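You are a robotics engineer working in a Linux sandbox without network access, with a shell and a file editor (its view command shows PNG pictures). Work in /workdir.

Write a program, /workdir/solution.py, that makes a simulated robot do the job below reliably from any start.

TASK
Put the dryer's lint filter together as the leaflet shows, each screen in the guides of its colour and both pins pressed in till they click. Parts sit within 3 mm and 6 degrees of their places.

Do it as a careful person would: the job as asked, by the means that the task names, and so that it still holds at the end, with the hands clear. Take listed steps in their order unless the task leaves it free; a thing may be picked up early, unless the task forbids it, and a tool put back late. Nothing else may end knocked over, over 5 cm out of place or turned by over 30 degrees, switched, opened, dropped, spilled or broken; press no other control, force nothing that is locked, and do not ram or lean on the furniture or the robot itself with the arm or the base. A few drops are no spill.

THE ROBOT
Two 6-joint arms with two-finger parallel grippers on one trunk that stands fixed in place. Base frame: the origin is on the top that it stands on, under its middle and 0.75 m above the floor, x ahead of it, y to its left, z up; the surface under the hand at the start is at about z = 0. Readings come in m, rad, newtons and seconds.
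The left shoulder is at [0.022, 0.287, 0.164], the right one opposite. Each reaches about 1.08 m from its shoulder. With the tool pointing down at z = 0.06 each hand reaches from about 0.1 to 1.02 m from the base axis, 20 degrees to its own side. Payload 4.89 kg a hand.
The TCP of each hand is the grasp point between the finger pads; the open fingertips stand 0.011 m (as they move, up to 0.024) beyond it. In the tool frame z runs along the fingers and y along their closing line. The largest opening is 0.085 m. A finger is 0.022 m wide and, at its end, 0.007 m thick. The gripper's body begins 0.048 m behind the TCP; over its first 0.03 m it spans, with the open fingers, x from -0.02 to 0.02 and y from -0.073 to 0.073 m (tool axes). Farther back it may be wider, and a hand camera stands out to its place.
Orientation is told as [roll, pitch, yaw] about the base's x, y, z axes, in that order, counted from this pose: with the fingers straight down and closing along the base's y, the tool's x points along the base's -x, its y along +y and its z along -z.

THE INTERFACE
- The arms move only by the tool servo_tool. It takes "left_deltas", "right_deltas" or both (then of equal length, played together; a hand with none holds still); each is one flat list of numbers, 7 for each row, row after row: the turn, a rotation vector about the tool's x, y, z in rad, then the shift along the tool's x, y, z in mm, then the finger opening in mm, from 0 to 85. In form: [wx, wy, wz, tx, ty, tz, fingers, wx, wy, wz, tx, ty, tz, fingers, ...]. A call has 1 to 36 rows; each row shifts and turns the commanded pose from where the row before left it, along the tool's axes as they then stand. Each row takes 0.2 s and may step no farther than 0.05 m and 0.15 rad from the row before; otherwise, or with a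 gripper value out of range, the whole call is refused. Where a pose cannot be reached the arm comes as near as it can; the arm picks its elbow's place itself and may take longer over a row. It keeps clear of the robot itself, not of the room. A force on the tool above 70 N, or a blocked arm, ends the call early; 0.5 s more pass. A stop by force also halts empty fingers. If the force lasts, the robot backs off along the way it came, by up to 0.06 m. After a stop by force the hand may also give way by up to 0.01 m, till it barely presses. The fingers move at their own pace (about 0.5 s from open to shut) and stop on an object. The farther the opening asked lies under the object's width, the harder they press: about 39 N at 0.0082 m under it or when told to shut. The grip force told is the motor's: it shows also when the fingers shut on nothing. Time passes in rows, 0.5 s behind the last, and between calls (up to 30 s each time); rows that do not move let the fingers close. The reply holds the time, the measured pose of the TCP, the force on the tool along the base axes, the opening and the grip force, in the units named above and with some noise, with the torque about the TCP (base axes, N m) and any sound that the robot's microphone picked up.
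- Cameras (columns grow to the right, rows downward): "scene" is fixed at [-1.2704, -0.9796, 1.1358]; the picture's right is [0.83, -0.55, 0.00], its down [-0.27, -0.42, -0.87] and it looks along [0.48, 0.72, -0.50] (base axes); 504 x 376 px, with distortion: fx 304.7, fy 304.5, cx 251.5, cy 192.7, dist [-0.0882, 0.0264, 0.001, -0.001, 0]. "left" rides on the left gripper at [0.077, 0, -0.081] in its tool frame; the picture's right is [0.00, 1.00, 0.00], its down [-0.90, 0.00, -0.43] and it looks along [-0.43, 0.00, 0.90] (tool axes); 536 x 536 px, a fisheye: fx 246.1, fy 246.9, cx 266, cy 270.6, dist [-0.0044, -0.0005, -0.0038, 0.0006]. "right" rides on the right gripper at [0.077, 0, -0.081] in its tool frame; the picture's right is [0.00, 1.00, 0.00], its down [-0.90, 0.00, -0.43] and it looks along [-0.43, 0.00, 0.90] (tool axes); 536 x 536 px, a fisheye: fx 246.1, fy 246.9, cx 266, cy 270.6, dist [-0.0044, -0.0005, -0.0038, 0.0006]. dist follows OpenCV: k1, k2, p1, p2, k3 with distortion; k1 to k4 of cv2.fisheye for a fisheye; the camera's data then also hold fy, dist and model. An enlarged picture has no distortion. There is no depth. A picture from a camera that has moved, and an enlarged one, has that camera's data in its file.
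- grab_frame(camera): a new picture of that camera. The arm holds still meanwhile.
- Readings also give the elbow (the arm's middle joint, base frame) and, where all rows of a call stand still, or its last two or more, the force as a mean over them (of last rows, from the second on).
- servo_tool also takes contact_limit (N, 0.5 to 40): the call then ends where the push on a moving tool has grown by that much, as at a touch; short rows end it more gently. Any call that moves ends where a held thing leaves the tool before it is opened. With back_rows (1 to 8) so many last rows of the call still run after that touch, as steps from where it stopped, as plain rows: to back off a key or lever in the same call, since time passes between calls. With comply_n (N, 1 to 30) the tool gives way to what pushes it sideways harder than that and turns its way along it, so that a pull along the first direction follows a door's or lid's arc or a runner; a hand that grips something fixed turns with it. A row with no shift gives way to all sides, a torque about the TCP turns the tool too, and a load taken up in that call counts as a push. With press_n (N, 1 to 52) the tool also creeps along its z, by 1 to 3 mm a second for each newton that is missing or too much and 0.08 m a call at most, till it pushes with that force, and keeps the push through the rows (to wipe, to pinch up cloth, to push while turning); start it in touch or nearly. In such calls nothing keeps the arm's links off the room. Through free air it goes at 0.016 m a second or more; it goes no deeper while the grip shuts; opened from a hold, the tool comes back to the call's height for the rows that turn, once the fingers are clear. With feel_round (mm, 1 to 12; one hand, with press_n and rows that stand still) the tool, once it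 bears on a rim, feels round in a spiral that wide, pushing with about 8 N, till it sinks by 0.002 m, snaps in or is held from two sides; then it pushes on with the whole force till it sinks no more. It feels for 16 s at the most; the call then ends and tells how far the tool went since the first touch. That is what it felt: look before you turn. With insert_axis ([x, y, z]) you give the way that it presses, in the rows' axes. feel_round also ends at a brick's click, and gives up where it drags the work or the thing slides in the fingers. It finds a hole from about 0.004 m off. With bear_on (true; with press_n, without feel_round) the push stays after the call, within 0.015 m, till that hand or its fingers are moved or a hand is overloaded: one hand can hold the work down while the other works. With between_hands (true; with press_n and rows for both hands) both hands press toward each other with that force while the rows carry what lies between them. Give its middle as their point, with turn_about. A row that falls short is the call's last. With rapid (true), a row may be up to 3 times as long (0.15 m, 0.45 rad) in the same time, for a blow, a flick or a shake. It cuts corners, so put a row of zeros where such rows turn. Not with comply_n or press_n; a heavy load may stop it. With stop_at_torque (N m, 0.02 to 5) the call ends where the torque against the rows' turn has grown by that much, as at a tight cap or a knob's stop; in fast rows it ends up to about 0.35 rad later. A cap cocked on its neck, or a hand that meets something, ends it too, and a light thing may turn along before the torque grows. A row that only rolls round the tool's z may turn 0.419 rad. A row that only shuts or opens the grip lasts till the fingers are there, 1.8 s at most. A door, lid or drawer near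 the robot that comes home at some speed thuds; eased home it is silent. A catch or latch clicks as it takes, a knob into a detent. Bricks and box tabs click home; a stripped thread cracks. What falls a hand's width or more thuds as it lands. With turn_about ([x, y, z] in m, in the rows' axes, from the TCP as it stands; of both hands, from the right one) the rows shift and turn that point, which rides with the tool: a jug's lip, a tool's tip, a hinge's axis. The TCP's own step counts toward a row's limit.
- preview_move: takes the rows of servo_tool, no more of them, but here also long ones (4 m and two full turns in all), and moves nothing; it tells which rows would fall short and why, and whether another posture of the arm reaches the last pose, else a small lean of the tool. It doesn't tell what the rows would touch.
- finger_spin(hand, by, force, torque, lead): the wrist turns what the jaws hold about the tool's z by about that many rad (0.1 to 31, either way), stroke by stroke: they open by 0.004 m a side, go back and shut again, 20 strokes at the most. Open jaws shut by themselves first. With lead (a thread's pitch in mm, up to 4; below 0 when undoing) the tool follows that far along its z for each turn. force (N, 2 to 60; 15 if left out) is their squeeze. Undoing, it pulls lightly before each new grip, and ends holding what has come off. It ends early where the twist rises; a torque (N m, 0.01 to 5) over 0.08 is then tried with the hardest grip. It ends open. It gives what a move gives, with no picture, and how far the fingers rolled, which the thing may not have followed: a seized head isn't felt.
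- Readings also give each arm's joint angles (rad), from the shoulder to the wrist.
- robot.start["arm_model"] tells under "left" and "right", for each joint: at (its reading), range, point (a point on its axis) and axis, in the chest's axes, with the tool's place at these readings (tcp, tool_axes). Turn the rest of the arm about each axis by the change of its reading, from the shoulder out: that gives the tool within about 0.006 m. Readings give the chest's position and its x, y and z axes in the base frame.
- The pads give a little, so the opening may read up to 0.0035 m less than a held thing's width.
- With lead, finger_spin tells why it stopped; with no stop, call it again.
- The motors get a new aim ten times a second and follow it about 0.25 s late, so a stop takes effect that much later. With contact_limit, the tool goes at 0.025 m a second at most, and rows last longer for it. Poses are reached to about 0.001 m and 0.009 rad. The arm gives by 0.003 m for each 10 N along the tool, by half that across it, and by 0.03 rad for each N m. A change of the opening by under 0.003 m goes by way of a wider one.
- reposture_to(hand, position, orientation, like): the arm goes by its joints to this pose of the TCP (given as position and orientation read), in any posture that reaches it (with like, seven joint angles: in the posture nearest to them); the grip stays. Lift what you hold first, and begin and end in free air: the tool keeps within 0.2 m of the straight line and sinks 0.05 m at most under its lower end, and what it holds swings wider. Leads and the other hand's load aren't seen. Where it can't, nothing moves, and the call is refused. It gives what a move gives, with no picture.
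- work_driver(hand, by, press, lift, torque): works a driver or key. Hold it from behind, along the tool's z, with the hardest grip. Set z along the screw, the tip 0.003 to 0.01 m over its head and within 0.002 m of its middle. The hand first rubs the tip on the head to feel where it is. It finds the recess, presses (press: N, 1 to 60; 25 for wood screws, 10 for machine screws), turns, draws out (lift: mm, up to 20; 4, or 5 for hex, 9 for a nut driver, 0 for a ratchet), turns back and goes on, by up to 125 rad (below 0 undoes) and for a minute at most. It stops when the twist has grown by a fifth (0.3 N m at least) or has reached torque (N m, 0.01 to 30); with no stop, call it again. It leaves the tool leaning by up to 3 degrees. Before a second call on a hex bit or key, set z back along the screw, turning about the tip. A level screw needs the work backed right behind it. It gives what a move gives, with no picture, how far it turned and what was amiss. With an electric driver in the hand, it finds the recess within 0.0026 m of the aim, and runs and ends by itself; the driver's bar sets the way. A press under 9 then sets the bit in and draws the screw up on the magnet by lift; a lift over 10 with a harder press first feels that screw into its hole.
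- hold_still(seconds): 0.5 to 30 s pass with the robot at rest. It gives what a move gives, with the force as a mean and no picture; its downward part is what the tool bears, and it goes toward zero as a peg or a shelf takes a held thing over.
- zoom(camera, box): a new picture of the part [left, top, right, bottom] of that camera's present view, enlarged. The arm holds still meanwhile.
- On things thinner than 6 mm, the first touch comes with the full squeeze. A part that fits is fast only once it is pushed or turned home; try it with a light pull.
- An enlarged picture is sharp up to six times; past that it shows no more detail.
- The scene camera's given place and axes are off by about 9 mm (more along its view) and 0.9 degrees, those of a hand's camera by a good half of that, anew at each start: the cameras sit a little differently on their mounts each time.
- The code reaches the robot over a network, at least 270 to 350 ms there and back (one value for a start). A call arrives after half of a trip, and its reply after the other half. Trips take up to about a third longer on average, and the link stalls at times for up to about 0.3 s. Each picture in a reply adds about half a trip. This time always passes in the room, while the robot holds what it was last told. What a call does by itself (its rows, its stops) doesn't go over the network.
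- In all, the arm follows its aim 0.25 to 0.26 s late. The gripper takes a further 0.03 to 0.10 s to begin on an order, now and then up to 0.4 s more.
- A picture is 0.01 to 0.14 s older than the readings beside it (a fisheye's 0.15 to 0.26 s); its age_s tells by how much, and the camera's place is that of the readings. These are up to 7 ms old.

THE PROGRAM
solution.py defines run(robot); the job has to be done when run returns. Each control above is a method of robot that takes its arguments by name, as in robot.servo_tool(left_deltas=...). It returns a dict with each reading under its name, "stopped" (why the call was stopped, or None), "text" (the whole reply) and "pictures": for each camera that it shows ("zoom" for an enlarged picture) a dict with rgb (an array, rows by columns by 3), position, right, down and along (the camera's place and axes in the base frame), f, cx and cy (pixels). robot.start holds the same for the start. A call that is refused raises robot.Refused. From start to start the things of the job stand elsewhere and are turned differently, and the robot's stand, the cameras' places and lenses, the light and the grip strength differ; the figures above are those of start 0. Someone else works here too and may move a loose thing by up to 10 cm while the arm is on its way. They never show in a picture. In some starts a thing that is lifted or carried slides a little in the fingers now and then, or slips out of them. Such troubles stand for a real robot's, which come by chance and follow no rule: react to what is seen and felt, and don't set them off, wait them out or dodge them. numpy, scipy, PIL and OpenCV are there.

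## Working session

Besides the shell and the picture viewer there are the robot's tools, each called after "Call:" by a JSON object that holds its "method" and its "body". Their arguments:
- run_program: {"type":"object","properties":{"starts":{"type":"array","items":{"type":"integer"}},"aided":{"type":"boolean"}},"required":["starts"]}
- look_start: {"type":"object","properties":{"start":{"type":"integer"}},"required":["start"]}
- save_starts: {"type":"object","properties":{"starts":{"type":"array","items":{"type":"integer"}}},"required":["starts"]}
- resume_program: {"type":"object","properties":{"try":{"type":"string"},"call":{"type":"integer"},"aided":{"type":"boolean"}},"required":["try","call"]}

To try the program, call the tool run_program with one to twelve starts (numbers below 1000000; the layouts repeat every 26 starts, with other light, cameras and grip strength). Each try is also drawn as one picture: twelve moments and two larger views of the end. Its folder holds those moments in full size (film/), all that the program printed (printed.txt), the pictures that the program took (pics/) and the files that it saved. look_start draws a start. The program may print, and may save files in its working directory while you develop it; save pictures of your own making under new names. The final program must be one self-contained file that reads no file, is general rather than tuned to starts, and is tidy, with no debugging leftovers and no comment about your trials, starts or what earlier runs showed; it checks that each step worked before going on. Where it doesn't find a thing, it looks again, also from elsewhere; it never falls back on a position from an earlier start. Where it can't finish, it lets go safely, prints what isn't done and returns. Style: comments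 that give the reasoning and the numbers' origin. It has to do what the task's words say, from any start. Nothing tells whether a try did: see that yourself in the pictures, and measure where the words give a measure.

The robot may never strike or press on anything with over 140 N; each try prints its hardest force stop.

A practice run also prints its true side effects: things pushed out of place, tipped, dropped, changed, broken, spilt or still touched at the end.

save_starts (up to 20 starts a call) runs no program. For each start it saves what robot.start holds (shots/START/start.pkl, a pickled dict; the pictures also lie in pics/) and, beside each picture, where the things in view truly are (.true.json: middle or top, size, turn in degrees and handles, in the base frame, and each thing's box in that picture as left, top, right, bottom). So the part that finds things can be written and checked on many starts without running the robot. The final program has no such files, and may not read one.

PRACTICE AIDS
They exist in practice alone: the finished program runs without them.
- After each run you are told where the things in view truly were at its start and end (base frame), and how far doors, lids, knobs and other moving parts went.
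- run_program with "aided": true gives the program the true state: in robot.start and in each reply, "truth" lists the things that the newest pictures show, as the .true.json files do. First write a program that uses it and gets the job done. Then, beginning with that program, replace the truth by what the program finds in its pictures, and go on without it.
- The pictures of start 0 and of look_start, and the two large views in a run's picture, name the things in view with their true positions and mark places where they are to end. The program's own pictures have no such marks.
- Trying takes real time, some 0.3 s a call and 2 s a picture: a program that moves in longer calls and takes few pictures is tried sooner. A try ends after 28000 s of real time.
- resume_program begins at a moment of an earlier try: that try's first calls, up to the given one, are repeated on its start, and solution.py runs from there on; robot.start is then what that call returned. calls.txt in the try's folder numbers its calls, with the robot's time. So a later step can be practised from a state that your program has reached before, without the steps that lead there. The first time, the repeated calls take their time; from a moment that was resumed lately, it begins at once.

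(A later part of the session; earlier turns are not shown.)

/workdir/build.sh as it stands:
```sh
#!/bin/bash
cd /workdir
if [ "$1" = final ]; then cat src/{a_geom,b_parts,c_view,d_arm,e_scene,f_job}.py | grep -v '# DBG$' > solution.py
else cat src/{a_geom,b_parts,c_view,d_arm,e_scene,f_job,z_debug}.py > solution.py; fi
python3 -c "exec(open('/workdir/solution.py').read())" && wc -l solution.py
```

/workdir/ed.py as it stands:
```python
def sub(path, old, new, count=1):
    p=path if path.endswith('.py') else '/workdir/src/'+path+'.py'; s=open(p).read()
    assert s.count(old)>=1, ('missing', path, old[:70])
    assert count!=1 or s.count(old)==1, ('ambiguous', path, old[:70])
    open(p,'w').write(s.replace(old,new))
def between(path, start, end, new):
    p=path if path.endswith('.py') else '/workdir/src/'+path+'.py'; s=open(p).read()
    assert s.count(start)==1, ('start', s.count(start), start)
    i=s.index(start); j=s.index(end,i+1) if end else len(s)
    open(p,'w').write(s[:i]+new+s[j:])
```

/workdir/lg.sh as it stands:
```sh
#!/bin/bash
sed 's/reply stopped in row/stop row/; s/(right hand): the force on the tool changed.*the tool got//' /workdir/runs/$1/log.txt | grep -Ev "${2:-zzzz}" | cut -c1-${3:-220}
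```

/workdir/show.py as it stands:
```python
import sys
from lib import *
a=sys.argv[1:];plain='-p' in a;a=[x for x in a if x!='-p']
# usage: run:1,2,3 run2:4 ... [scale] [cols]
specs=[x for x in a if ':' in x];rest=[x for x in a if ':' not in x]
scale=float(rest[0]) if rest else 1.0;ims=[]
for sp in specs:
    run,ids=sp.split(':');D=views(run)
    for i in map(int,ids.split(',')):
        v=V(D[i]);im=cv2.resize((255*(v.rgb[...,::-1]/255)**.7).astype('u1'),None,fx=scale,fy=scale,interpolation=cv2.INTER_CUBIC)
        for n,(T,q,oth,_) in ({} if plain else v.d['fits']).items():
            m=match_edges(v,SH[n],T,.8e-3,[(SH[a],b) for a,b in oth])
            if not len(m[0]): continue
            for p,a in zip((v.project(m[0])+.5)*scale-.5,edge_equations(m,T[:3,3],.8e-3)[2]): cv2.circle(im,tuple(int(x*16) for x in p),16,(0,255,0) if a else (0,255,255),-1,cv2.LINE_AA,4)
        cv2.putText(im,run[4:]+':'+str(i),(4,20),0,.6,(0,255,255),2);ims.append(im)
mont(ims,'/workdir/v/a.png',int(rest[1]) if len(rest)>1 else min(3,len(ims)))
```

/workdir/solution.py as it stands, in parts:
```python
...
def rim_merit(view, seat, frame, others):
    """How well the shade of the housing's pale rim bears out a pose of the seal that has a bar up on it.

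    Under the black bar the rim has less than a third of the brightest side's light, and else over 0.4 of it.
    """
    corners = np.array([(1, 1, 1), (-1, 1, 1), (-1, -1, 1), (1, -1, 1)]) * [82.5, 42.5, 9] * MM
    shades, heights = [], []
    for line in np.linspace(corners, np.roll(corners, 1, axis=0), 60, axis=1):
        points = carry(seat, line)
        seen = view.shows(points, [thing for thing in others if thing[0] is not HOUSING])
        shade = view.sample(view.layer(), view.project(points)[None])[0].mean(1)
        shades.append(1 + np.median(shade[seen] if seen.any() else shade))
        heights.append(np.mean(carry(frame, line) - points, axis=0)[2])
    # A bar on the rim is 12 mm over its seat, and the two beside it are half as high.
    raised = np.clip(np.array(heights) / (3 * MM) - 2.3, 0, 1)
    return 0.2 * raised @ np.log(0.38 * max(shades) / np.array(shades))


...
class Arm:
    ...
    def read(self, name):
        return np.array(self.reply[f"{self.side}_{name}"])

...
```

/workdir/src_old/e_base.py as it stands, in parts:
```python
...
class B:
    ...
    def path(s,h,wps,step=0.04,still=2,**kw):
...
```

```bash
cd /workdir; cat audit.py; ./lg.sh 036_start1052 'board|follow|truth|preview' 170 | sed -n 14,34p; python3 show.py 036_start1052:9,19,20 -p 1.1
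```

```text
import sys,pickle,re,ast
for f in ('a_geom','b_parts','d_arm'): exec(open(f'/workdir/src/{f}.py').read())
lay={};k=None
for l in open('/workdir/lay.txt'):
    if l.startswith('=='): k=int(l.split()[1]); lay[k]={}
    else:
        m=re.match(r'\s+(.*?) (\[.*?\]) (\[.*?\]) (\S+)',l)
        if m: lay[k][m[1]]=(ast.literal_eval(m[2]),ast.literal_eval(m[3]),float(m[4]))
def obstacles(k):
    L=lay[k]; out={}
    c,s,y=L['lint filter leaflet']; F=pose([c[0],c[1],0],turn(EZ*np.radians(y+90)))
    out['leaflet']=(Shape().box((0,6),(-210,210),(0,305),edges=None),F@pose([-.0965,0,0],turn(EY*np.radians(30))))
    c,s,y=L.get('cream trolley',([0.488,0.125,0.382],0,-90))
    out['trolley']=(Shape().box((-188,188),(-118,118),(0,724),edges=None),pose([c[0],c[1],0],turn(EZ*np.radians(y+90))))
    out['trunk']=(Shape().post(0,(0,500),50),np.eye(4))
    return out
class R: pass
for run in sys.argv[1:]:
    path,start=pickle.load(open(f'/workdir/{run}/path.pkl','rb')); r=R(); r.start=start; arm=Arm(r,'right')
    obs=obstacles(int(run.strip('/').split('start')[1])%26); worst={}
    for t,side,poses,op,held in path:
        if side!='right' or t<12: continue
        for a,b in zip(poses,poses[1:]):
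            g=gap(a,b); n=int(max(np.linalg.norm(g[:3])/.02,np.linalg.norm(g[3:])/.15))+1
            for s in np.arange(1,n+1)/n:
                T=nudged(a,g*s); P={'hand':np.vstack([carry(T,BULK),carry(T,gripper(round(op,2)).corners)])}
                so=arm.solve(T)
                if so: P['wrist']=(so[1][:,None]+JOINT).reshape(-1,3)
                if held: P['load']=carry(T@held[1],{'cover':COVER,'blue':FOAM,'black':SEAL,'red':PIN}.get(held[0],FOAM).edges[:,:3])
                for on,(sh,F) in obs.items():
                    for pn,p in P.items():
                        d=sh.distance(carry(inv(F),p)).min()
                        if d<worst.get(on,(9,))[0]: worst[on]=(d,pn,t,np.round(T[:3,3],2))
    print(run[5:],' | '.join(f'{k} {v[0]*1e3:.0f} {v[1]} t{v[2]:.0f} {v[3]}' for k,v in worst.items()))
 82.0 v11 c35 inspect foam block <88.0 157.2 30.2|0.2 0.2 -48.9> 0.993 1
 82.0 v11 c38 plan 0.142 (0.024 <88.0 157.2 59.4|-180.0 -0.0 41.1> None)
 96.6 v11 c44 gripped 0.0242 [0.73 0.82 0.98 -3.48 0.94 3.08]
110.9 v12 c50 hold [0.13 -0.08 0.61 0.04 1.64 -4.03] (1 1) 0.0242 
114.6 v14 c53 hold [0.13 -0.09 0.60 0.31 2.19 -4.07] (1 1) 0.0242 
127.3 v15 c59 lowered -0.444 0 [0.00 0.00] [-0.46 0.04 0.44 -0.86 -2.47 3.54]
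136.0 v17 c67 seated foam block [-0.65 1.25 1.26 -8.16 -1.71 1.65] 0.984
136.0 v17 c75 plan 3.87 (0.024 <266.9 298.8 63.9|172.5 5.3 -49.4> None)
151.8 v19 c81 inspect foam block <263.7 298.1 36.1|170.1 7.6 41.6> 0.967 1
151.8 v19 c90 plan 3.48 (0.024 <267.4 299.7 65.0|172.4 5.0 -49.1> None)
168.6 v19 c96 gripped 0.0242 [-0.24 1.19 0.55 3.21 -1.66 0.15]
175.2 v20 c101 hold [0.05 -0.46 -0.50 -3.32 -1.42 2.88] (1 1) 0.0242 
179.1 v22 c104 hold [0.03 -0.48 -0.51 -2.80 -1.40 2.56] (1 1) 0.0242 
190.4 v23 c110   stop row 10  <282.8 -38.1 87.2|-179.5 14.9 -82.1> [-0.30 0.50 0.60] [-0.02 0.01 0.00]
190.4 v23 c110 lowered 21.4 0 [0.00 0.00] [-1.23 -0.34 -21 1.37 2.16 2.52]
192.9 v24 c114 hold [0.02 -0.48 -0.47 -2.35 -1.38 1.25] (1 1) 0.0242 
196.8 v26 c117 hold [0.04 -0.50 -0.56 -1.53 -1.61 0.89] (1 1) 0.0242 
208.2 v27 c123   stop row 10  <282.3 -38.9 86.3|-179.5 15.0 -82.1> [-0.40 0.80 0.80] [0.00 0.06 0.01]
208.2 v27 c123 lowered 20.6 0 [0.00 0.00] [-0.86 0.45 -21 -1.04 3.50 1.13]
216.9 v29 c131 seated foam block [0.48 -0.01 0.65 2.04 1.40 -0.45] 0.935
216.9 v29 c140 plan 1.04 (0.004 <367.0 152.5 78.7|180.0 -0.0 2.9> None)
```

View /workdir/v/a.png

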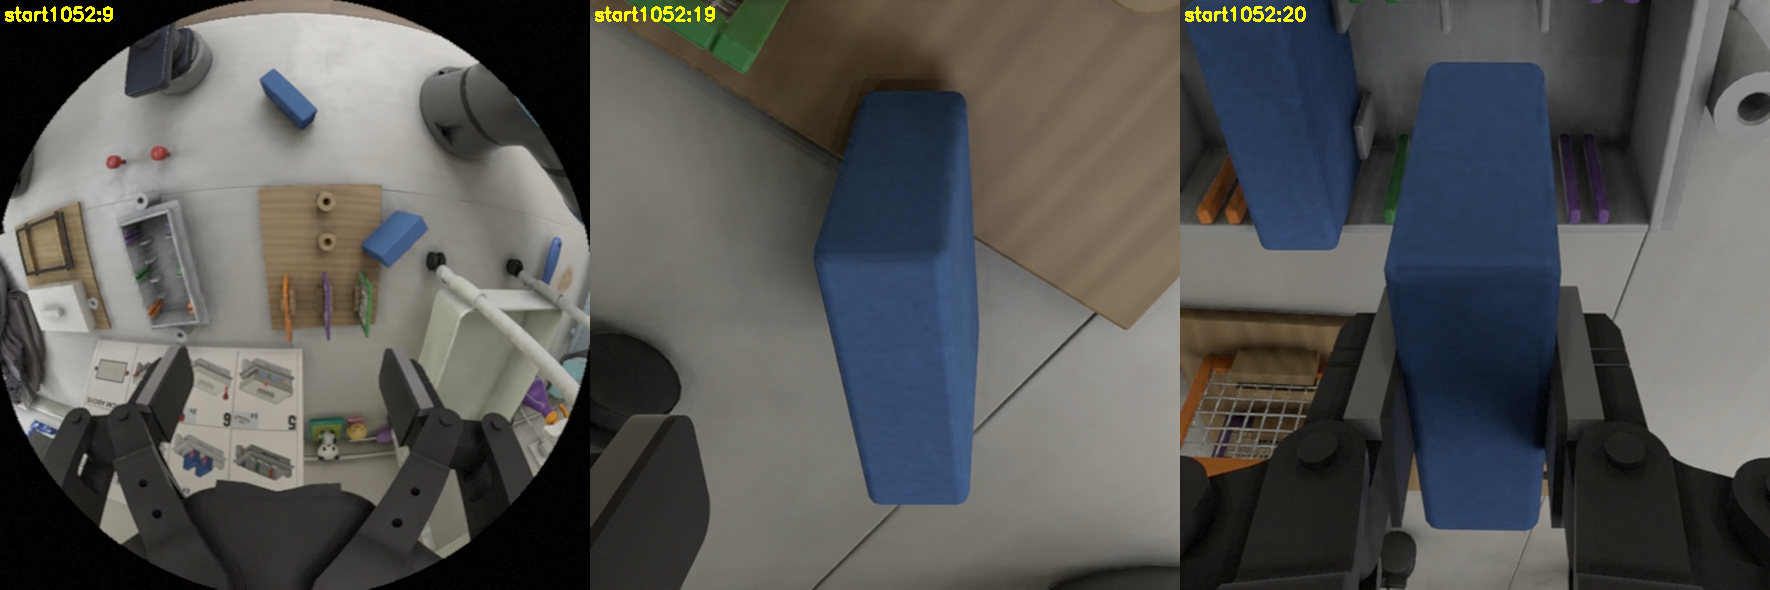

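```bash
cd /workdir; rm -rf src_034; cp -r src src_036; ./build.sh final; awk 'length>120' solution.py; grep -n -i 'dbg\|debug\|pickle\|open(\|truth\|start [0-9]\|trial\|TODO' solution.py; python3 -m pyflakes solution.py 2>&1 | head; sed -n 1,200p solution.py; sed -n 1,95p src/d_arm.py
```

```text
1887 solution.py
python3.13: No module named pyflakes
"""Puts the dryer's lint filter together with the right hand, guided by that hand's camera.

The leaflet's order is: two foam blocks, three screens (each in the guides of its colour), the seal
frame, the cover, and two pins that are pressed in till they click.

Things are found by fitting models of their edges to the pictures. Each part is measured from close
by, taken, checked in the fingers, felt down into its seat and looked at there before the next one is
fetched. A part that was moved, has slipped out or doesn't sit is looked for and fitted anew.
"""
import contextlib
import functools
import itertools
import re

import cv2
import numpy as np
from numpy.linalg import inv
from scipy import ndimage
from scipy.spatial.transform import Rotation

MM = 1e-3
EX, EY, EZ = np.eye(3)


# ---------------------------------------------------------------- poses (4 x 4, metres)

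def pose(position=(0, 0, 0), rotation=np.eye(3)):
    out = np.eye(4)
    out[:3, :3], out[:3, 3] = rotation, position
    return out


def turn(vector):
    return Rotation.from_rotvec(np.array(vector, float)).as_matrix()


def turn_of(rotation):
    return Rotation.from_matrix(np.array(rotation[:3, :3])).as_rotvec()


def carry(frame, points):
    return points @ frame[:3, :3].T + frame[:3, 3]


def unit(vectors):
    return vectors / (np.linalg.norm(vectors, axis=-1, keepdims=True) + 1e-12)


def shifted(frame, step):
    return pose(frame[:3, 3] + step, frame[:3, :3])


def at_height(frame, z):
    return shifted(frame, EZ * (z - frame[2, 3]))


def nudged(frame, step):
    """The frame shifted by step[:3] and turned about its own origin by step[3:] (outer axes)."""
    return pose(frame[:3, 3] + step[:3], turn(step[3:]) @ frame[:3, :3])


def gap(frame, goal):
    """The step that nudges frame onto goal."""
    return np.r_[goal[:3, 3] - frame[:3, 3], turn_of(goal[:3, :3] @ frame[:3, :3].T)]


def apart(frame, other):
    return np.linalg.norm(frame[:3, 3] - other[:3, 3])


def askew(frame, other):
    return np.linalg.norm(gap(frame, other)[3:])


def wrap(angle):
    return (angle + np.pi) % (2 * np.pi) - np.pi


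# ---------------------------------------------------------------- shapes

class Shape:
    """A rigid thing as convex solids (they hide what is behind them) and points on its edges.

    The builders take millimetres. An edge point carries the normals of the two faces that meet
    there and the edge's rounding, so the outline can be worked out for any point of view.
    """

    def __init__(self, colour=None):
        self.colour = colour
        self.solids = []
        self.corners = np.zeros((0, 3))
        self.edges = np.zeros((0, 10))

    def edge(self, point, first, second, rounding=0.0):
        self.edges = np.vstack([self.edges, np.r_[np.asarray(point) * MM, first, second, rounding * MM]])

    def _line(self, start, end, first, second, rounding):
        # A point every 4 mm; the last millimetres are left out because corners are rounded.
        length = np.linalg.norm(end - start)
        count = max(1, int(length / 4))
        for share in (np.arange(count) + 0.5) / count:
            along = rounding + share * (length - 2 * rounding)
            self.edge(start + (end - start) * along / length, first, second, rounding)

    def _box_edges(self, low, high, rounding, top_only, hole_axis=None):
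        for run in range(3):
            a, b = (run + 1) % 3, (run + 2) % 3
            for sign_a, sign_b in itertools.product((-1, 1), repeat=2):
                side = sign_a * np.eye(3)[a] + sign_b * np.eye(3)[b]
                if run == hole_axis or (top_only and side[2] <= 0):
                    continue
                start = np.where(side > 0, high, low)
                end = np.where(np.arange(3) == run, high, start)
                normals = [side * np.eye(3)[k] * (1 if hole_axis in (None, k) else -1) for k in (a, b)]
                self._line(start, end, *normals, rounding)

    def box(self, xs, ys, zs, rounding=0.0, edges="all"):
        low, high = np.sort(np.array([xs, ys, zs], float), axis=1).T
        self.solids.append((np.vstack([np.eye(3), -np.eye(3)]), np.r_[high, -low] * MM))
        self.corners = np.vstack([self.corners, np.array(list(itertools.product(xs, ys, zs))) * MM])
        if edges:
            self._box_edges(low, high, rounding, edges == "top")
        return self

    def ring(self, xs, ys, zs, bars, rounding=0.0, edges="all"):
        """A box with a window through it; bars is the width left on each axis, 0 on the window's."""
        spans, bars = np.array([xs, ys, zs], float), np.array(bars, float)
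        for axis in np.flatnonzero(bars):
            for end, sign in ((0, 1), (1, -1)):
                bar = spans.copy()
                bar[axis] = spans[axis, end], spans[axis, end] + sign * bars[axis]
                self.box(*bar, edges=None)
        low, high = spans.T
        self._box_edges(low, high, rounding, edges == "top")
        self._box_edges(low + bars, high - bars, rounding, edges == "top", int(np.argmin(bars)))
        return self

    def circle(self, x, z, radius, face, rounding=0.0, hole=False):
        for angle in np.linspace(0, 2 * np.pi, max(12, int(3 * radius)), endpoint=False):
            out = turn(EZ * angle) @ EX
            self.edge(np.array([x, 0, z]) + radius * out, face * EZ, -out if hole else out, rounding)
        return self

    def post(self, x, zs, radius, sides=False):
        """An upright cylinder, taken as a prism of 24 faces."""
        angles = np.linspace(0, 2 * np.pi, 24, endpoint=False)
        outs = np.c_[np.cos(angles), np.sin(angles), np.zeros(24)]
        self.solids.append((np.vstack([outs, EZ, -EZ]), np.r_[radius + outs[:, 0] * x, zs[1], -zs[0]] * MM))
        for z in zs:
            self.corners = np.vstack([self.corners, (outs[::2] * radius + [x, 0, z]) * MM])
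        if sides:
            for first, second in zip(outs, np.roll(outs, 1, axis=0)):
                for z in np.arange(zs[0] + 3, zs[1] - 2, 2.0):
                    self.edge(unit(first + second) * radius + [x, 0, z], first, second)
        return self

    def add(self, other, z):
        """Take in another shape with its origin at height z."""
        rise = EZ * z * MM
        self.solids += [(normals, offsets + normals @ rise) for normals, offsets in other.solids]
        self.corners = np.vstack([self.corners, other.corners + rise])
        self.edges = np.vstack([self.edges, other.edges + np.r_[rise, np.zeros(7)]])
        return self

    def extent(self):
        return np.abs(self.corners).max(0)

    def outline(self, eye):
        """Edge points that face the eye, and the directions across them; of a coloured thing only its silhouette."""
        point, first, second, rounding = np.split(self.edges, [3, 6, 9], axis=1)
        sight = unit(eye - point)
        facing = np.c_[np.sum(first * sight, 1), np.sum(second * sight, 1)] > 0
        rim = facing[:, 0] != facing[:, 1]
        crease = facing.all(1) & (np.sum(first * second, 1) < 0.5)
        across = unit(np.cross(np.cross(first, second), sight))
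        across *= np.sign(np.sum(across * (first + second), 1) + 1e-9)[:, None]
        point = point + rounding * (np.where(rim[:, None], across, unit(first + second)) - first - second)
        keep = rim if self.colour else rim | crease
        return point[keep], across[keep]

    def hides(self, points, eye, margin=0.0):
        """Which points lie behind (or in) the solids grown by margin, seen from the eye."""
        hidden = np.zeros(len(points), bool)
        for normals, offsets in self.solids:
            room = offsets[:, None] + margin - normals @ points.T
            rate = normals @ (eye - points).T
            share = room / np.where(np.abs(rate) < 1e-9, 1e-9, rate)
            enter = np.where(rate <= -1e-9, share, 0).max(0)
            leave = np.where(rate > -1e-9, share, 1).min(0)
            hidden |= np.maximum(enter, 0) < np.minimum(leave, 1)
        return hidden

    def distance(self, points):
        """How far each point is outside the nearest solid (a lower bound; below 0 inside)."""
        return np.min([(normals @ points.T - offsets[:, None]).max(0) for normals, offsets in self.solids], axis=0)


# ---------------------------------------------------------------- the hand and the parts
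# Sizes are in mm. Those of the hand come from the robot's description, those of the parts and of
# ---------------------------------------------------------------- an arm

class Trouble(Exception):
    """A step didn't work out; the caller looks again and tries anew."""


class Arm:
    """Kinematics of one arm and its moves, given as poses of the tool in the base frame."""

    def __init__(self, robot, side):
        self.robot, self.side, self.reply = robot, side, robot.start
        self.asked = MAX_OPENING
        self.heard = ""
        self.tool = self.measured()
        model = robot.start["arm_model"][side]
        chest = pose(robot.start["chest position"], np.array(robot.start["chest axes"]).T)
        self.at, self.range = np.array(model["at"]), np.array(model["range"])
        self.points = carry(chest, np.array(model["point"]))
        self.axes = unit(np.array(model["axis"]) @ chest[:3, :3].T)
        self.home = chest @ pose(model["tcp"], turn(turn_of(np.array(model["tool_axes"]).T)))
        self.base = self.points[0] * [1, 1, 0]
        # The arms mirror each other: the first joint turns the right one to the left, and the reverse.
        self.mirror = np.sign(self.axes[0, 2])
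        steps = np.diff(self.points[[1, 3, 4]], axis=0)
        self.upper, self.fore = np.linalg.norm(np.cross(steps, self.axes[1]), axis=1)
        self.offset = (self.points[5] - self.points[0]) @ self.axes[1]
        self.wrist = (self.points[6] - self.points[4]) @ self.axes[5] * -self.mirror
        self.length = (self.home[:3, 3] - self.points[5]) @ self.home[:3, 2]

    def read(self, name):
        return np.array(self.reply[f"{self.side}_{name}"])

    def measured(self):
        return pose(self.read("position"), Rotation.from_euler("xyz", self.read("orientation")).as_matrix() @ DOWN)

    @property
    def opening(self):
        return float(self.read("opening"))

    def forward(self, joints):
        frame = np.eye(4)
        for point, axis, angle in zip(self.points, self.axes, joints - self.at):
            rotation = turn(axis * angle)
            frame = frame @ pose(point - rotation @ point, rotation)
        return frame @ self.home

    def solve(self, frame):
        """Joints for a tool pose (elbow up, wrist outward) with the places of the arm's outer joints, or None."""
        along = frame[:3, 2]
        hand = frame[:3, 3] - self.length * along
        out = hand - self.points[0]
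        radius = np.hypot(out[0], out[1])
        if radius < 1.15 * abs(self.offset):
            return None
        heading = np.arctan2(out[1], out[0]) - np.arcsin(self.offset / radius)
        ahead, across = turn(EZ * heading)[:, :2].T
        link = unit(np.cross(along, across))
        wrist = hand - self.wrist * link
        far, high = (wrist - self.points[0]) @ ahead, wrist[2] - self.points[1, 2]
        bend = (far ** 2 + high ** 2 - self.upper ** 2 - self.fore ** 2) / (2 * self.upper * self.fore)
        # Near a straight elbow or a wrist in line with it, small moves need fast joints.
        if abs(bend) > 0.975 or abs(along @ across) > 0.9:
            return None
        elbow = np.arccos(bend)
        shoulder = np.arctan2(far, high) - np.arctan2(self.fore * np.sin(elbow), self.upper + self.fore * bend)
        joints = np.array([self.mirror * wrap(heading), shoulder, 0, elbow,
                           shoulder + elbow + np.arctan2(link[2], link @ ahead),
                           np.arccos(self.mirror * along @ across),
                           -self.mirror * np.arctan2(-link @ frame[:3, 1], -link @ frame[:3, 0])])
        margin = np.minimum(0.1, np.ptp(self.range, axis=1) / 2)
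        if np.any(joints < self.range[:, 0] + margin) or np.any(joints > self.range[:, 1] - margin):
            return None
        return joints, np.vstack([hand, np.linspace(wrist, wrist - 1.1 * self.offset * across, 3)])

    def crowding(self, frame, load):
        """A cost for the points of a load (tool frame) coming within 30 mm of the arm's foot and shoulder."""
        solved = self.solve(frame)
        if solved is None:
            return 0.0
        side = turn(self.axes[0] * (solved[0][0] - self.at[0])) @ (self.points[1] - self.points[0])
        # Both are 120 mm thick, and the shoulder's cap stands out a little past the upper arm.
        balls = self.points[0] + [-0.06 * EZ, 0 * side, 0.6 * side, 1.15 * side]
        room = np.linalg.norm(carry(frame, load)[:, None] - balls, axis=-1).min() - 0.06
        return (max(0, 0.03 - room) / 0.01) ** 2

    def route(self, goal, lift, centre, lane):
        """Poses to goal: up, across and down, with the last joint in its range.

        lift raises a pose to a safe height. The hand turns about centre (tool frame), so that a load
        sweeps as little as it can. It travels and turns in the lane, a level box given by two corners.
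        """
        ends = [lift(self.tool), lift(goal)]
        solved = [self.solve(frame) for frame in ends]
        if solved[1] is None:
            return None
```

```bash
cd /workdir; cat > /tmp/e.py <<'E'
from ed import *
sub('c_view','''    return 0.2 * raised @''','''    # The weight lets a clearly dark rim make up for a tenth of the edges, which may agree by chance.
    return 0.2 * raised @''')
E
python3 -c "import sys; sys.path.insert(0,'.'); exec(open('/tmp/e.py').read())"; ./build.sh final; awk 'length>120' solution.py; grep -c -i dbg solution.py; cp solution.py sol_final.py; md5sum solution.py
```

```text
1888 solution.py
0
2dec7558fb0cce2a61c07ea7172f1edb  solution.py
```

Call:
{"method": "run_program", "body": {"starts": [1064,1065,1066,1067,1068,1069,1070,1071,1072,1073,1074,1075]}}

```text
start 1064: the program ran to its end; ended at 890 s after 767 calls; force stops 0; side effects: none; picture: runs/037_start1064/film.png
truly, at the start (base frame, m): filter housing middle [0.278, -0.376, 0.026], turned -49.0 degrees; orange mesh screen middle [0.365, -0.202, 0.039], turned -90.0 degrees; green mesh screen middle [0.365, -0.092, 0.039], turned -90.0 degrees; purple mesh screen middle [0.365, -0.147, 0.039], turned -90.0 degrees; filter foam block middle [0.09, -0.077, 0.03], turned -49.0 degrees; filter foam block middle [0.026, -0.256, 0.03], turned -166.0 degrees; seal frame middle [0.261, -0.654, 0.023], turned -90.0 degrees; filter cover middle [0.391, -0.654, 0.032], turned -90.0 degrees; locking pin middle [0.449, -0.061, 0.02], turned 67.0 degrees; small spray bottle trigger middle [0.57, 0.419, 0.18], turned to -0.0 degrees (shut 0.0, open 20.0); iron plug middle [0.738, 0.49, 0.18], turned -90.0 degrees; small spray bottle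 middle [0.58, 0.39, 0.112], turned -70.0 degrees; lint filter leaflet middle [0.56, -0.382, 0.133], turned -90.0 degrees; iron cord middle [0.696, 0.539, 0.036]; toy panda middle [0.69, -0.115, 0.05], turned -90.0 degrees; pen pot middle [0.67, 0.31, 0.049], turned -90.0 degrees
truly, at the end (base frame, m): filter housing middle [0.279, -0.376, 0.026], turned -49.0 degrees; seal frame middle [0.28, -0.376, 0.043], turned 131.0 degrees; filter cover middle [0.279, -0.376, 0.07], turned -49.0 degrees; locking pin middle [0.21, -0.296, 0.048], turned 150.0 degrees; locking pin middle [0.348, -0.456, 0.048], turned -89.0 degrees; lint filter leaflet middle [0.56, -0.382, 0.133], turned -90.0 degrees; lint filter fittings board middle [0.325, -0.654, 0.01], turned -90.0 degrees; lint filter parts board middle [0.31, -0.147, 0.017], turned -90.0 degrees; top white drawer unit drawer middle [0.169, -0.57, -0.111], slid to 0.0 (shut 0.0, open 0.475)
truly, parts that move: small spray bottle trigger turns from 0 (shut) to 20 (open) degrees: -0 at the start, -0 to -0 on the way, -0 at the end; trolley wheel turns from 0 (shut) to 360 (open) degrees: 31.9 at the start, 31.9 to 31.9 on the way, 31.9 at the end; trolley castor turns from 0 (shut) to 360 (open) degrees: -10.2 at the start, -10.2 to -10.2 on the way, -10.2 at the end; top white drawer unit drawer slides from 0 (shut) to 475 (open) mm: 0 at the start, 0 to 0 on the way, 0 at the end; right white cupboard door turns from 0 (shut) to 108 (open) degrees: 0 at the start, 0 to 0 on the way, 0 at the end; trolley castor turns from 0 (shut) to 360 (open) degrees: -10.2 at the start, -10.2 to -10.2 on the way, -10.2 at the end; trolley wheel turns from 0 (shut) to 360 (open) degrees: 31.9 at the start, 31.9 to 31.9 on the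 way, 31.9 at the end; trolley castor turns from 0 (shut) to 360 (open) degrees: -20.9 at the start, -20.9 to -20.9 on the way, -20.9 at the end
the hand didn't arrive (stopped in row 1 (right hand): the held thing left the tool; the commanded pose is now the measured one); looking again
the hand didn't arrive (None); looking again
the filter is together

start 1065: the program ran to its end; ended at 623 s after 437 calls; force stops 0; side effects: none; picture: runs/037_start1065/film.png
truly, at the start (base frame, m): filter housing middle [0.274, 0.016, 0.026], turned -98.0 degrees; orange mesh screen middle [0.371, 0.205, 0.039], turned -98.0 degrees; green mesh screen middle [0.387, 0.313, 0.039], turned -98.0 degrees; purple mesh screen middle [0.379, 0.259, 0.039], turned -98.0 degrees; filter foam block middle [0.04, 0.247, 0.03], turned 97.0 degrees; filter foam block middle [0.257, 0.22, 0.038], turned -98.0 degrees; seal frame middle [0.256, -0.255, 0.023], turned -89.0 degrees; filter cover middle [0.386, -0.253, 0.032], turned -89.0 degrees; locking pin middle [0.147, 0.06, 0.02], turned -99.0 degrees; locking pin middle [0.134, 0.156, 0.02], turned -45.0 degrees; lint filter parts board middle [0.325, 0.267, 0.017], turned -98.0 degrees; lint filter leaflet middle [0.56, 0.018, 0.133], turned -90.0 degrees; trolley castor middle [0.307, 0.433, 0.028], turned to 0.0 degrees (shut 0.0, open 360.0); trolley wheel middle [0.302, 0.433, 0.015], turned to 0.0 degrees (shut 0.0, open 360.0); cream trolley middle [0.488, 0.525, 0.382], turned -90.0 degrees; lint filter fittings board middle [0.32, -0.254, 0.01], turned -89.0 degrees
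truly, at the end (base frame, m): filter housing middle [0.274, 0.01, 0.026], turned -98.0 degrees; orange mesh screen middle [0.281, 0.07, 0.038], turned -98.0 degrees; green mesh screen middle [0.273, 0.009, 0.038], turned -98.0 degrees; purple mesh screen middle [0.266, -0.05, 0.038], turned -98.0 degrees; filter foam block middle [0.27, -0.021, 0.037], turned 82.0 degrees; filter foam block middle [0.278, 0.039, 0.037], turned 82.0 degrees; seal frame middle [0.273, 0.01, 0.043], turned -98.0 degrees; filter cover middle [0.273, 0.01, 0.07], turned -98.0 degrees; locking pin middle [0.288, 0.115, 0.048], turned 25.0 degrees; locking pin middle [0.26, -0.095, 0.048], turned 39.0 degrees; lint filter fittings board middle [0.32, -0.254, 0.01], turned -89.0 degrees; lint filter leaflet middle [0.56, 0.018, 0.133], turned -90.0 degrees; top white drawer unit drawer middle [0.169, -0.17, -0.111], slid to 0.0 (shut 0.0, open 0.475); lint filter parts board middle [0.325, 0.267, 0.017], turned -98.0 degrees
truly, parts that move: trolley castor turns from 0 (shut) to 360 (open) degrees: 0 at the start, 0 to 0 on the way, 0 at the end; trolley wheel turns from 0 (shut) to 360 (open) degrees: 0 at the start, 0 to 0 on the way, 0 at the end; top white drawer unit drawer slides from 0 (shut) to 475 (open) mm: 0 at the start, 0 to 0 on the way, 0 at the end; trolley castor turns from 0 (shut) to 360 (open) degrees: 0 at the start, 0 to 0 on the way, 0 at the end; trolley wheel turns from 0 (shut) to 360 (open) degrees: 0 at the start, 0 to 0 on the way, 0 at the end; trolley castor turns from 0 (shut) to 360 (open) degrees: 0 at the start, 0 to 0 on the way, 0 at the end; trolley wheel turns from 0 (shut) to 360 (open) degrees: 0 at the start, 0 to 0 on the way, 0 at the end;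 second white drawer unit drawer slides from 0 (shut) to 475 (open) mm: 0 at the start, 0 to 0 on the way, 0 at the end
the filter is together

start 1066: the program ran to its end; ended at 652 s after 456 calls; force stops 0; side effects: none; picture: runs/037_start1066/film.png
truly, at the start (base frame, m): filter housing middle [0.186, 0.017, 0.026], turned -55.0 degrees; orange mesh screen middle [0.365, 0.198, 0.039], turned -90.0 degrees; green mesh screen middle [0.365, 0.308, 0.039], turned -90.0 degrees; purple mesh screen middle [0.365, 0.253, 0.039], turned -90.0 degrees; filter foam block middle [0.383, 0.085, 0.03], turned -99.0 degrees; filter foam block middle [0.141, 0.272, 0.03], turned 26.0 degrees; seal frame middle [0.261, -0.254, 0.023], turned -90.0 degrees; filter cover middle [0.391, -0.254, 0.032], turned -90.0 degrees; locking pin middle [0.38, 0.035, 0.02], turned -115.0 degrees; locking pin middle [0.358, 0.152, 0.02], turned 55.0 degrees; lint filter leaflet middle [0.56, 0.018, 0.133], turned -90.0 degrees; lint filter parts board middle [0.31, 0.253, 0.017], turned -90.0 degrees; cream trolley middle [0.488, 0.525, 0.382], turned -90.0 degrees; trolley castor middle [0.307, 0.433, 0.028], turned to 0.0 degrees (shut 0.0, open 360.0); trolley wheel middle [0.302, 0.433, 0.015], turned to 0.0 degrees (shut 0.0, open 360.0); lint filter fittings board middle [0.325, -0.254, 0.01], turned -90.0 degrees
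truly, at the end (base frame, m): filter housing middle [0.186, 0.016, 0.026], turned -56.0 degrees; orange mesh screen middle [0.153, 0.065, 0.038], turned -56.0 degrees; green mesh screen middle [0.187, 0.016, 0.038], turned -56.0 degrees; purple mesh screen middle [0.22, -0.034, 0.038], turned 124.0 degrees; filter foam block middle [0.169, 0.04, 0.037], turned 124.0 degrees; filter foam block middle [0.203, -0.01, 0.037], turned -56.0 degrees; seal frame middle [0.186, 0.015, 0.043], turned 124.0 degrees; filter cover middle [0.186, 0.016, 0.07], turned -56.0 degrees; locking pin middle [0.127, 0.104, 0.048], turned -27.0 degrees; locking pin middle [0.245, -0.072, 0.048], turned 168.0 degrees; lint filter fittings board middle [0.325, -0.254, 0.01], turned -90.0 degrees; lint filter leaflet middle [0.56, 0.018, 0.133], turned -90.0 degrees; top white drawer unit drawer middle [0.169, -0.17, -0.111], slid to 0.0 (shut 0.0, open 0.475); lint filter parts board middle [0.31, 0.253, 0.017], turned -90.0 degrees
truly, parts that move: trolley castor turns from 0 (shut) to 360 (open) degrees: 0 at the start, 0 to 0 on the way, 0 at the end; trolley wheel turns from 0 (shut) to 360 (open) degrees: 0 at the start, 0 to 0 on the way, 0 at the end; top white drawer unit drawer slides from 0 (shut) to 475 (open) mm: 0 at the start, 0 to 0 on the way, 0 at the end; second white drawer unit drawer slides from 0 (shut) to 475 (open) mm: 0 at the start, 0 to 0 on the way, 0 at the end; trolley castor turns from 0 (shut) to 360 (open) degrees: 0 at the start, 0 to 0 on the way, 0 at the end; trolley wheel turns from 0 (shut) to 360 (open) degrees: 0 at the start, 0 to 0 on the way, 0 at the end; trolley castor turns from 0 (shut) to 360 (open) degrees: 0 at the start, 0 to 0 on the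 way, 0 at the end; trolley wheel turns from 0 (shut) to 360 (open) degrees: 0 at the start, 0 to 0 on the way, 0 at the end
the filter is together

start 1067: the program ran to its end; ended at 715 s after 513 calls; force stops 0; side effects: none; picture: runs/037_start1067/film.png
truly, at the start (base frame, m): filter housing middle [0.319, 0.026, 0.026], turned -112.0 degrees; orange mesh screen middle [0.387, 0.202, 0.039], turned -90.0 degrees; green mesh screen middle [0.388, 0.312, 0.039], turned -90.0 degrees; purple mesh screen middle [0.387, 0.257, 0.039], turned -90.0 degrees; filter foam block middle [0.077, 0.161, 0.03], turned 37.0 degrees; filter foam block middle [0.182, 0.058, 0.03], turned -162.0 degrees; seal frame middle [0.25, -0.245, 0.023], turned -91.0 degrees; filter cover middle [0.38, -0.246, 0.032], turned -91.0 degrees; locking pin middle [0.181, 0.312, 0.02], turned -141.0 degrees; locking pin middle [0.277, 0.189, 0.028], turned 37.0 degrees; lint filter leaflet middle [0.56, 0.018, 0.133], turned -90.0 degrees; lint filter parts board middle [0.332, 0.258, 0.017], turned -90.0 degrees; trolley castor middle [0.307, 0.433, 0.028], turned to 0.0 degrees (shut 0.0, open 360.0); trolley wheel middle [0.302, 0.433, 0.015], turned to 0.0 degrees (shut 0.0, open 360.0); cream trolley middle [0.488, 0.525, 0.382], turned -90.0 degrees; lint filter fittings board middle [0.314, -0.245, 0.01], turned -91.0 degrees
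truly, at the end (base frame, m): filter housing middle [0.318, 0.024, 0.026], turned -112.0 degrees; orange mesh screen middle [0.341, 0.08, 0.038], turned 68.0 degrees; green mesh screen middle [0.318, 0.025, 0.038], turned -112.0 degrees; purple mesh screen middle [0.296, -0.032, 0.038], turned -112.0 degrees; filter foam block middle [0.307, -0.004, 0.037], turned 68.0 degrees; filter foam block middle [0.329, 0.051, 0.037], turned -112.0 degrees; seal frame middle [0.319, 0.024, 0.043], turned -112.0 degrees; filter cover middle [0.318, 0.024, 0.07], turned -112.0 degrees; locking pin middle [0.279, -0.074, 0.048], turned -131.0 degrees; locking pin middle [0.357, 0.123, 0.048], turned 121.0 degrees; lint filter fittings board middle [0.314, -0.245, 0.01], turned -91.0 degrees; lint filter leaflet middle [0.56, 0.018, 0.133], turned -90.0 degrees; top white drawer unit drawer middle [0.169, -0.17, -0.111], slid to 0.0 (shut 0.0, open 0.475); lint filter parts board middle [0.332, 0.257, 0.017], turned -91.0 degrees
truly, parts that move: trolley castor turns from 0 (shut) to 360 (open) degrees: 0 at the start, 0 to 0 on the way, 0 at the end; trolley wheel turns from 0 (shut) to 360 (open) degrees: 0 at the start, 0 to 0 on the way, 0 at the end; top white drawer unit drawer slides from 0 (shut) to 475 (open) mm: 0 at the start, 0 to 0 on the way, 0 at the end; second white drawer unit drawer slides from 0 (shut) to 475 (open) mm: 0 at the start, 0 to 0 on the way, 0 at the end; right white cupboard door turns from 0 (shut) to 108 (open) degrees: 0 at the start, 0 to 0 on the way, 0 at the end; trolley wheel turns from 0 (shut) to 360 (open) degrees: 0 at the start, 0 to 0 on the way, 0 at the end; trolley wheel turns from 0 (shut) to 360 (open) degrees: 0 at the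 start, 0 to 0 on the way, 0 at the end; trolley castor turns from 0 (shut) to 360 (open) degrees: 0 at the start, 0 to 0 on the way, 0 at the end
the hand didn't arrive (stopped in row 7 (right hand): the held thing left the tool; the commanded pose is now the measured one); looking again
the filter is together

start 1068: the program ran to its end; ended at 1462 s after 1191 calls; force stops 0; side effects: none; picture: runs/037_start1068/film.png
truly, at the start (base frame, m): filter housing middle [0.227, -0.019, 0.026], turned 167.0 degrees; orange mesh screen middle [0.365, 0.198, 0.039], turned -90.0 degrees; green mesh screen middle [0.365, 0.308, 0.039], turned -90.0 degrees; purple mesh screen middle [0.365, 0.253, 0.039], turned -90.0 degrees; filter foam block middle [0.226, 0.121, 0.03], turned 40.0 degrees; filter foam block middle [0.089, 0.278, 0.03], turned -84.0 degrees; seal frame middle [0.246, -0.259, 0.023], turned -95.0 degrees; filter cover middle [0.376, -0.269, 0.032], turned -95.0 degrees; locking pin middle [0.351, 0.126, 0.02], turned 26.0 degrees; locking pin middle [0.16, 0.215, 0.02], turned -17.0 degrees; lint filter parts board middle [0.31, 0.253, 0.017], turned -90.0 degrees; lint filter leaflet middle [0.561, 0.007, 0.133], turned -90.0 degrees; trolley castor middle [0.307, 0.433, 0.028], turned to 0.0 degrees (shut 0.0, open 360.0); trolley wheel middle [0.302, 0.433, 0.015], turned to 0.0 degrees (shut 0.0, open 360.0); cream trolley middle [0.488, 0.525, 0.382], turned -90.0 degrees; lint filter fittings board middle [0.31, -0.264, 0.01], turned -95.0 degrees
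truly, at the end (base frame, m): filter housing middle [0.224, -0.017, 0.026], turned 167.0 degrees; orange mesh screen middle [0.282, -0.031, 0.038], turned -14.0 degrees; green mesh screen middle [0.225, -0.016, 0.038], turned -14.0 degrees; purple mesh screen middle [0.166, -0.004, 0.038], turned -13.0 degrees; filter foam block middle [0.255, -0.024, 0.037], turned 167.0 degrees; filter foam block middle [0.195, -0.01, 0.037], turned -14.0 degrees; seal frame middle [0.224, -0.016, 0.043], turned -14.0 degrees; filter cover middle [0.224, -0.017, 0.07], turned -14.0 degrees; locking pin middle [0.328, -0.041, 0.049], turned -59.0 degrees; locking pin middle [0.121, 0.008, 0.048], turned 83.0 degrees; lint filter leaflet middle [0.561, 0.007, 0.133], turned -90.0 degrees; lint filter fittings board middle [0.31, -0.264, 0.01], turned -95.0 degrees; lint filter parts board middle [0.31, 0.253, 0.017], turned -90.0 degrees; top white drawer unit drawer middle [0.169, -0.17, -0.111], slid to 0.0 (shut 0.0, open 0.475)
truly, parts that move: trolley castor turns from 0 (shut) to 360 (open) degrees: 0 at the start, 0 to 0 on the way, 0 at the end; trolley wheel turns from 0 (shut) to 360 (open) degrees: 0 at the start, 0 to 0 on the way, 0 at the end; top white drawer unit drawer slides from 0 (shut) to 475 (open) mm: 0 at the start, 0 to 0 on the way, 0 at the end; second white drawer unit drawer slides from 0 (shut) to 475 (open) mm: 0 at the start, 0 to 0 on the way, 0 at the end; trolley castor turns from 0 (shut) to 360 (open) degrees: 0 at the start, 0 to 0 on the way, 0 at the end; trolley wheel turns from 0 (shut) to 360 (open) degrees: 0 at the start, 0 to 0 on the way, 0 at the end; trolley castor turns from 0 (shut) to 360 (open) degrees: 0 at the start, 0 to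 0 on the way, 0 at the end; trolley wheel turns from 0 (shut) to 360 (open) degrees: 0 at the start, 0 to 0 on the way, 0 at the end
the fingers missed the pin; looking again
the pin isn't where it was; looking again
the pin was laid down for a better grasp; looking again
the pin doesn't go in; looking again
the pin doesn't go in; looking again
the pin was laid down for a better grasp; looking again
the filter is together

start 1069: the program ran to its end; ended at 746 s after 711 calls; force stops 0; side effects: none; picture: runs/037_start1069/film.png
truly, at the start (base frame, m): filter housing middle [0.225, -0.029, 0.026], turned -14.0 degrees; orange mesh screen middle [0.365, 0.148, 0.039], turned -90.0 degrees; green mesh screen middle [0.365, 0.258, 0.039], turned -90.0 degrees; purple mesh screen middle [0.365, 0.203, 0.039], turned -90.0 degrees; filter foam block middle [0.502, 0.253, 0.03], turned 72.0 degrees; filter foam block middle [0.155, 0.288, 0.012], turned 131.0 degrees; seal frame middle [0.245, -0.295, 0.023], turned -87.0 degrees; filter cover middle [0.375, -0.288, 0.032], turned -87.0 degrees; locking pin middle [0.425, -0.009, 0.02], turned 26.0 degrees; locking pin middle [0.154, 0.119, 0.02], turned 107.0 degrees; small spray bottle trigger middle [0.57, 0.769, 0.18], turned to -0.0 degrees (shut 0.0, open 20.0); small spray bottle middle [0.58, 0.74, 0.112], turned -70.0 degrees; cream trolley middle [0.488, 0.475, 0.382], turned -90.0 degrees; lint roller middle [0.34, 0.67, 0.026], turned -6.0 degrees; lint filter leaflet middle [0.56, -0.032, 0.133], turned -90.0 degrees; iron plug middle [0.738, 0.84, 0.18], turned -90.0 degrees
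truly, at the end (base frame, m): filter housing middle [0.224, -0.029, 0.026], turned -14.0 degrees; orange mesh screen middle [0.166, -0.013, 0.038], turned -14.0 degrees; purple mesh screen middle [0.282, -0.043, 0.038], turned -14.0 degrees; filter foam block middle [0.196, -0.021, 0.037], turned -14.0 degrees; seal frame middle [0.223, -0.028, 0.043], turned -14.0 degrees; filter cover middle [0.224, -0.029, 0.07], turned 165.0 degrees; locking pin middle [0.326, -0.055, 0.048], turned 122.0 degrees; locking pin middle [0.121, -0.003, 0.048], turned -22.0 degrees; lint filter leaflet middle [0.56, -0.032, 0.133], turned -90.0 degrees; lint filter fittings board middle [0.309, -0.292, 0.01], turned -87.0 degrees; lint filter parts board middle [0.31, 0.203, 0.017], turned -90.0 degrees; top white drawer unit drawer middle [0.169, -0.22, -0.111], slid to 0.0 (shut 0.0, open 0.475)
truly, parts that move: small spray bottle trigger turns from 0 (shut) to 20 (open) degrees: -0 at the start, -0 to -0 on the way, -0 at the end; top white drawer unit drawer slides from 0 (shut) to 475 (open) mm: 0 at the start, 0 to 0 on the way, 0 at the end; trolley castor turns from 0 (shut) to 360 (open) degrees: 0 at the start, 0 to 0 on the way, 0 at the end; second white drawer unit drawer slides from 0 (shut) to 475 (open) mm: 0 at the start, 0 to 0 on the way, 0 at the end; trolley wheel turns from 0 (shut) to 360 (open) degrees: 0 at the start, 0 to 0 on the way, 0 at the end; trolley castor turns from 0 (shut) to 360 (open) degrees: 0 at the start, 0 to 0 on the way, 0 at the end; trolley wheel turns from 0 (shut) to 360 (open) degrees: 0 at the start, 0 to 0 on the way, 0 at the end; trolley castor turns from 0 (shut) to 360 (open) degrees: 0 at the start, 0 to 0 on the way, 0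 at the end
the filter is together

start 1070: the program ran to its end; ended at 597 s after 446 calls; force stops 0; side effects: none; picture: runs/037_start1070/film.png
truly, at the start (base frame, m): filter housing middle [0.272, -0.004, 0.026], turned -7.0 degrees; orange mesh screen middle [0.365, 0.198, 0.039], turned -90.0 degrees; green mesh screen middle [0.365, 0.308, 0.039], turned -90.0 degrees; purple mesh screen middle [0.365, 0.253, 0.039], turned -90.0 degrees; filter foam block middle [0.319, 0.148, 0.03], turned 82.0 degrees; filter foam block middle [0.05, 0.15, 0.03], turned 156.0 degrees; seal frame middle [0.249, -0.253, 0.023], turned -89.0 degrees; filter cover middle [0.379, -0.251, 0.032], turned -89.0 degrees; locking pin middle [0.21, 0.153, 0.02], turned -156.0 degrees; locking pin middle [0.398, 0.121, 0.02], turned -172.0 degrees; lint filter parts board middle [0.31, 0.253, 0.017], turned -90.0 degrees; lint filter leaflet middle [0.56, 0.018, 0.133], turned -90.0 degrees; trolley castor middle [0.307, 0.433, 0.028], turned to 0.0 degrees (shut 0.0, open 360.0); trolley wheel middle [0.302, 0.433, 0.015], turned to 0.0 degrees (shut 0.0, open 360.0); cream trolley middle [0.488, 0.525, 0.382], turned -90.0 degrees; lint filter fittings board middle [0.313, -0.252, 0.01], turned -89.0 degrees
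truly, at the end (base frame, m): filter housing middle [0.272, -0.004, 0.026], turned -7.0 degrees; orange mesh screen middle [0.213, 0.004, 0.038], turned 173.0 degrees; green mesh screen middle [0.273, -0.003, 0.038], turned -7.0 degrees; purple mesh screen middle [0.332, -0.011, 0.038], turned -7.0 degrees; filter foam block middle [0.243, -0.001, 0.037], turned 173.0 degrees; filter foam block middle [0.303, -0.007, 0.037], turned -7.0 degrees; seal frame middle [0.271, -0.004, 0.043], turned -7.0 degrees; filter cover middle [0.271, -0.004, 0.07], turned -7.0 degrees; locking pin middle [0.167, 0.009, 0.048], turned -73.0 degrees; locking pin middle [0.377, -0.017, 0.048], turned -75.0 degrees; lint filter leaflet middle [0.56, 0.018, 0.133], turned -90.0 degrees; lint filter fittings board middle [0.313, -0.252, 0.01], turned -89.0 degrees; lint filter parts board middle [0.31, 0.253, 0.017], turned -90.0 degrees; top white drawer unit drawer middle [0.169, -0.17, -0.111], slid to 0.0 (shut 0.0, open 0.475)
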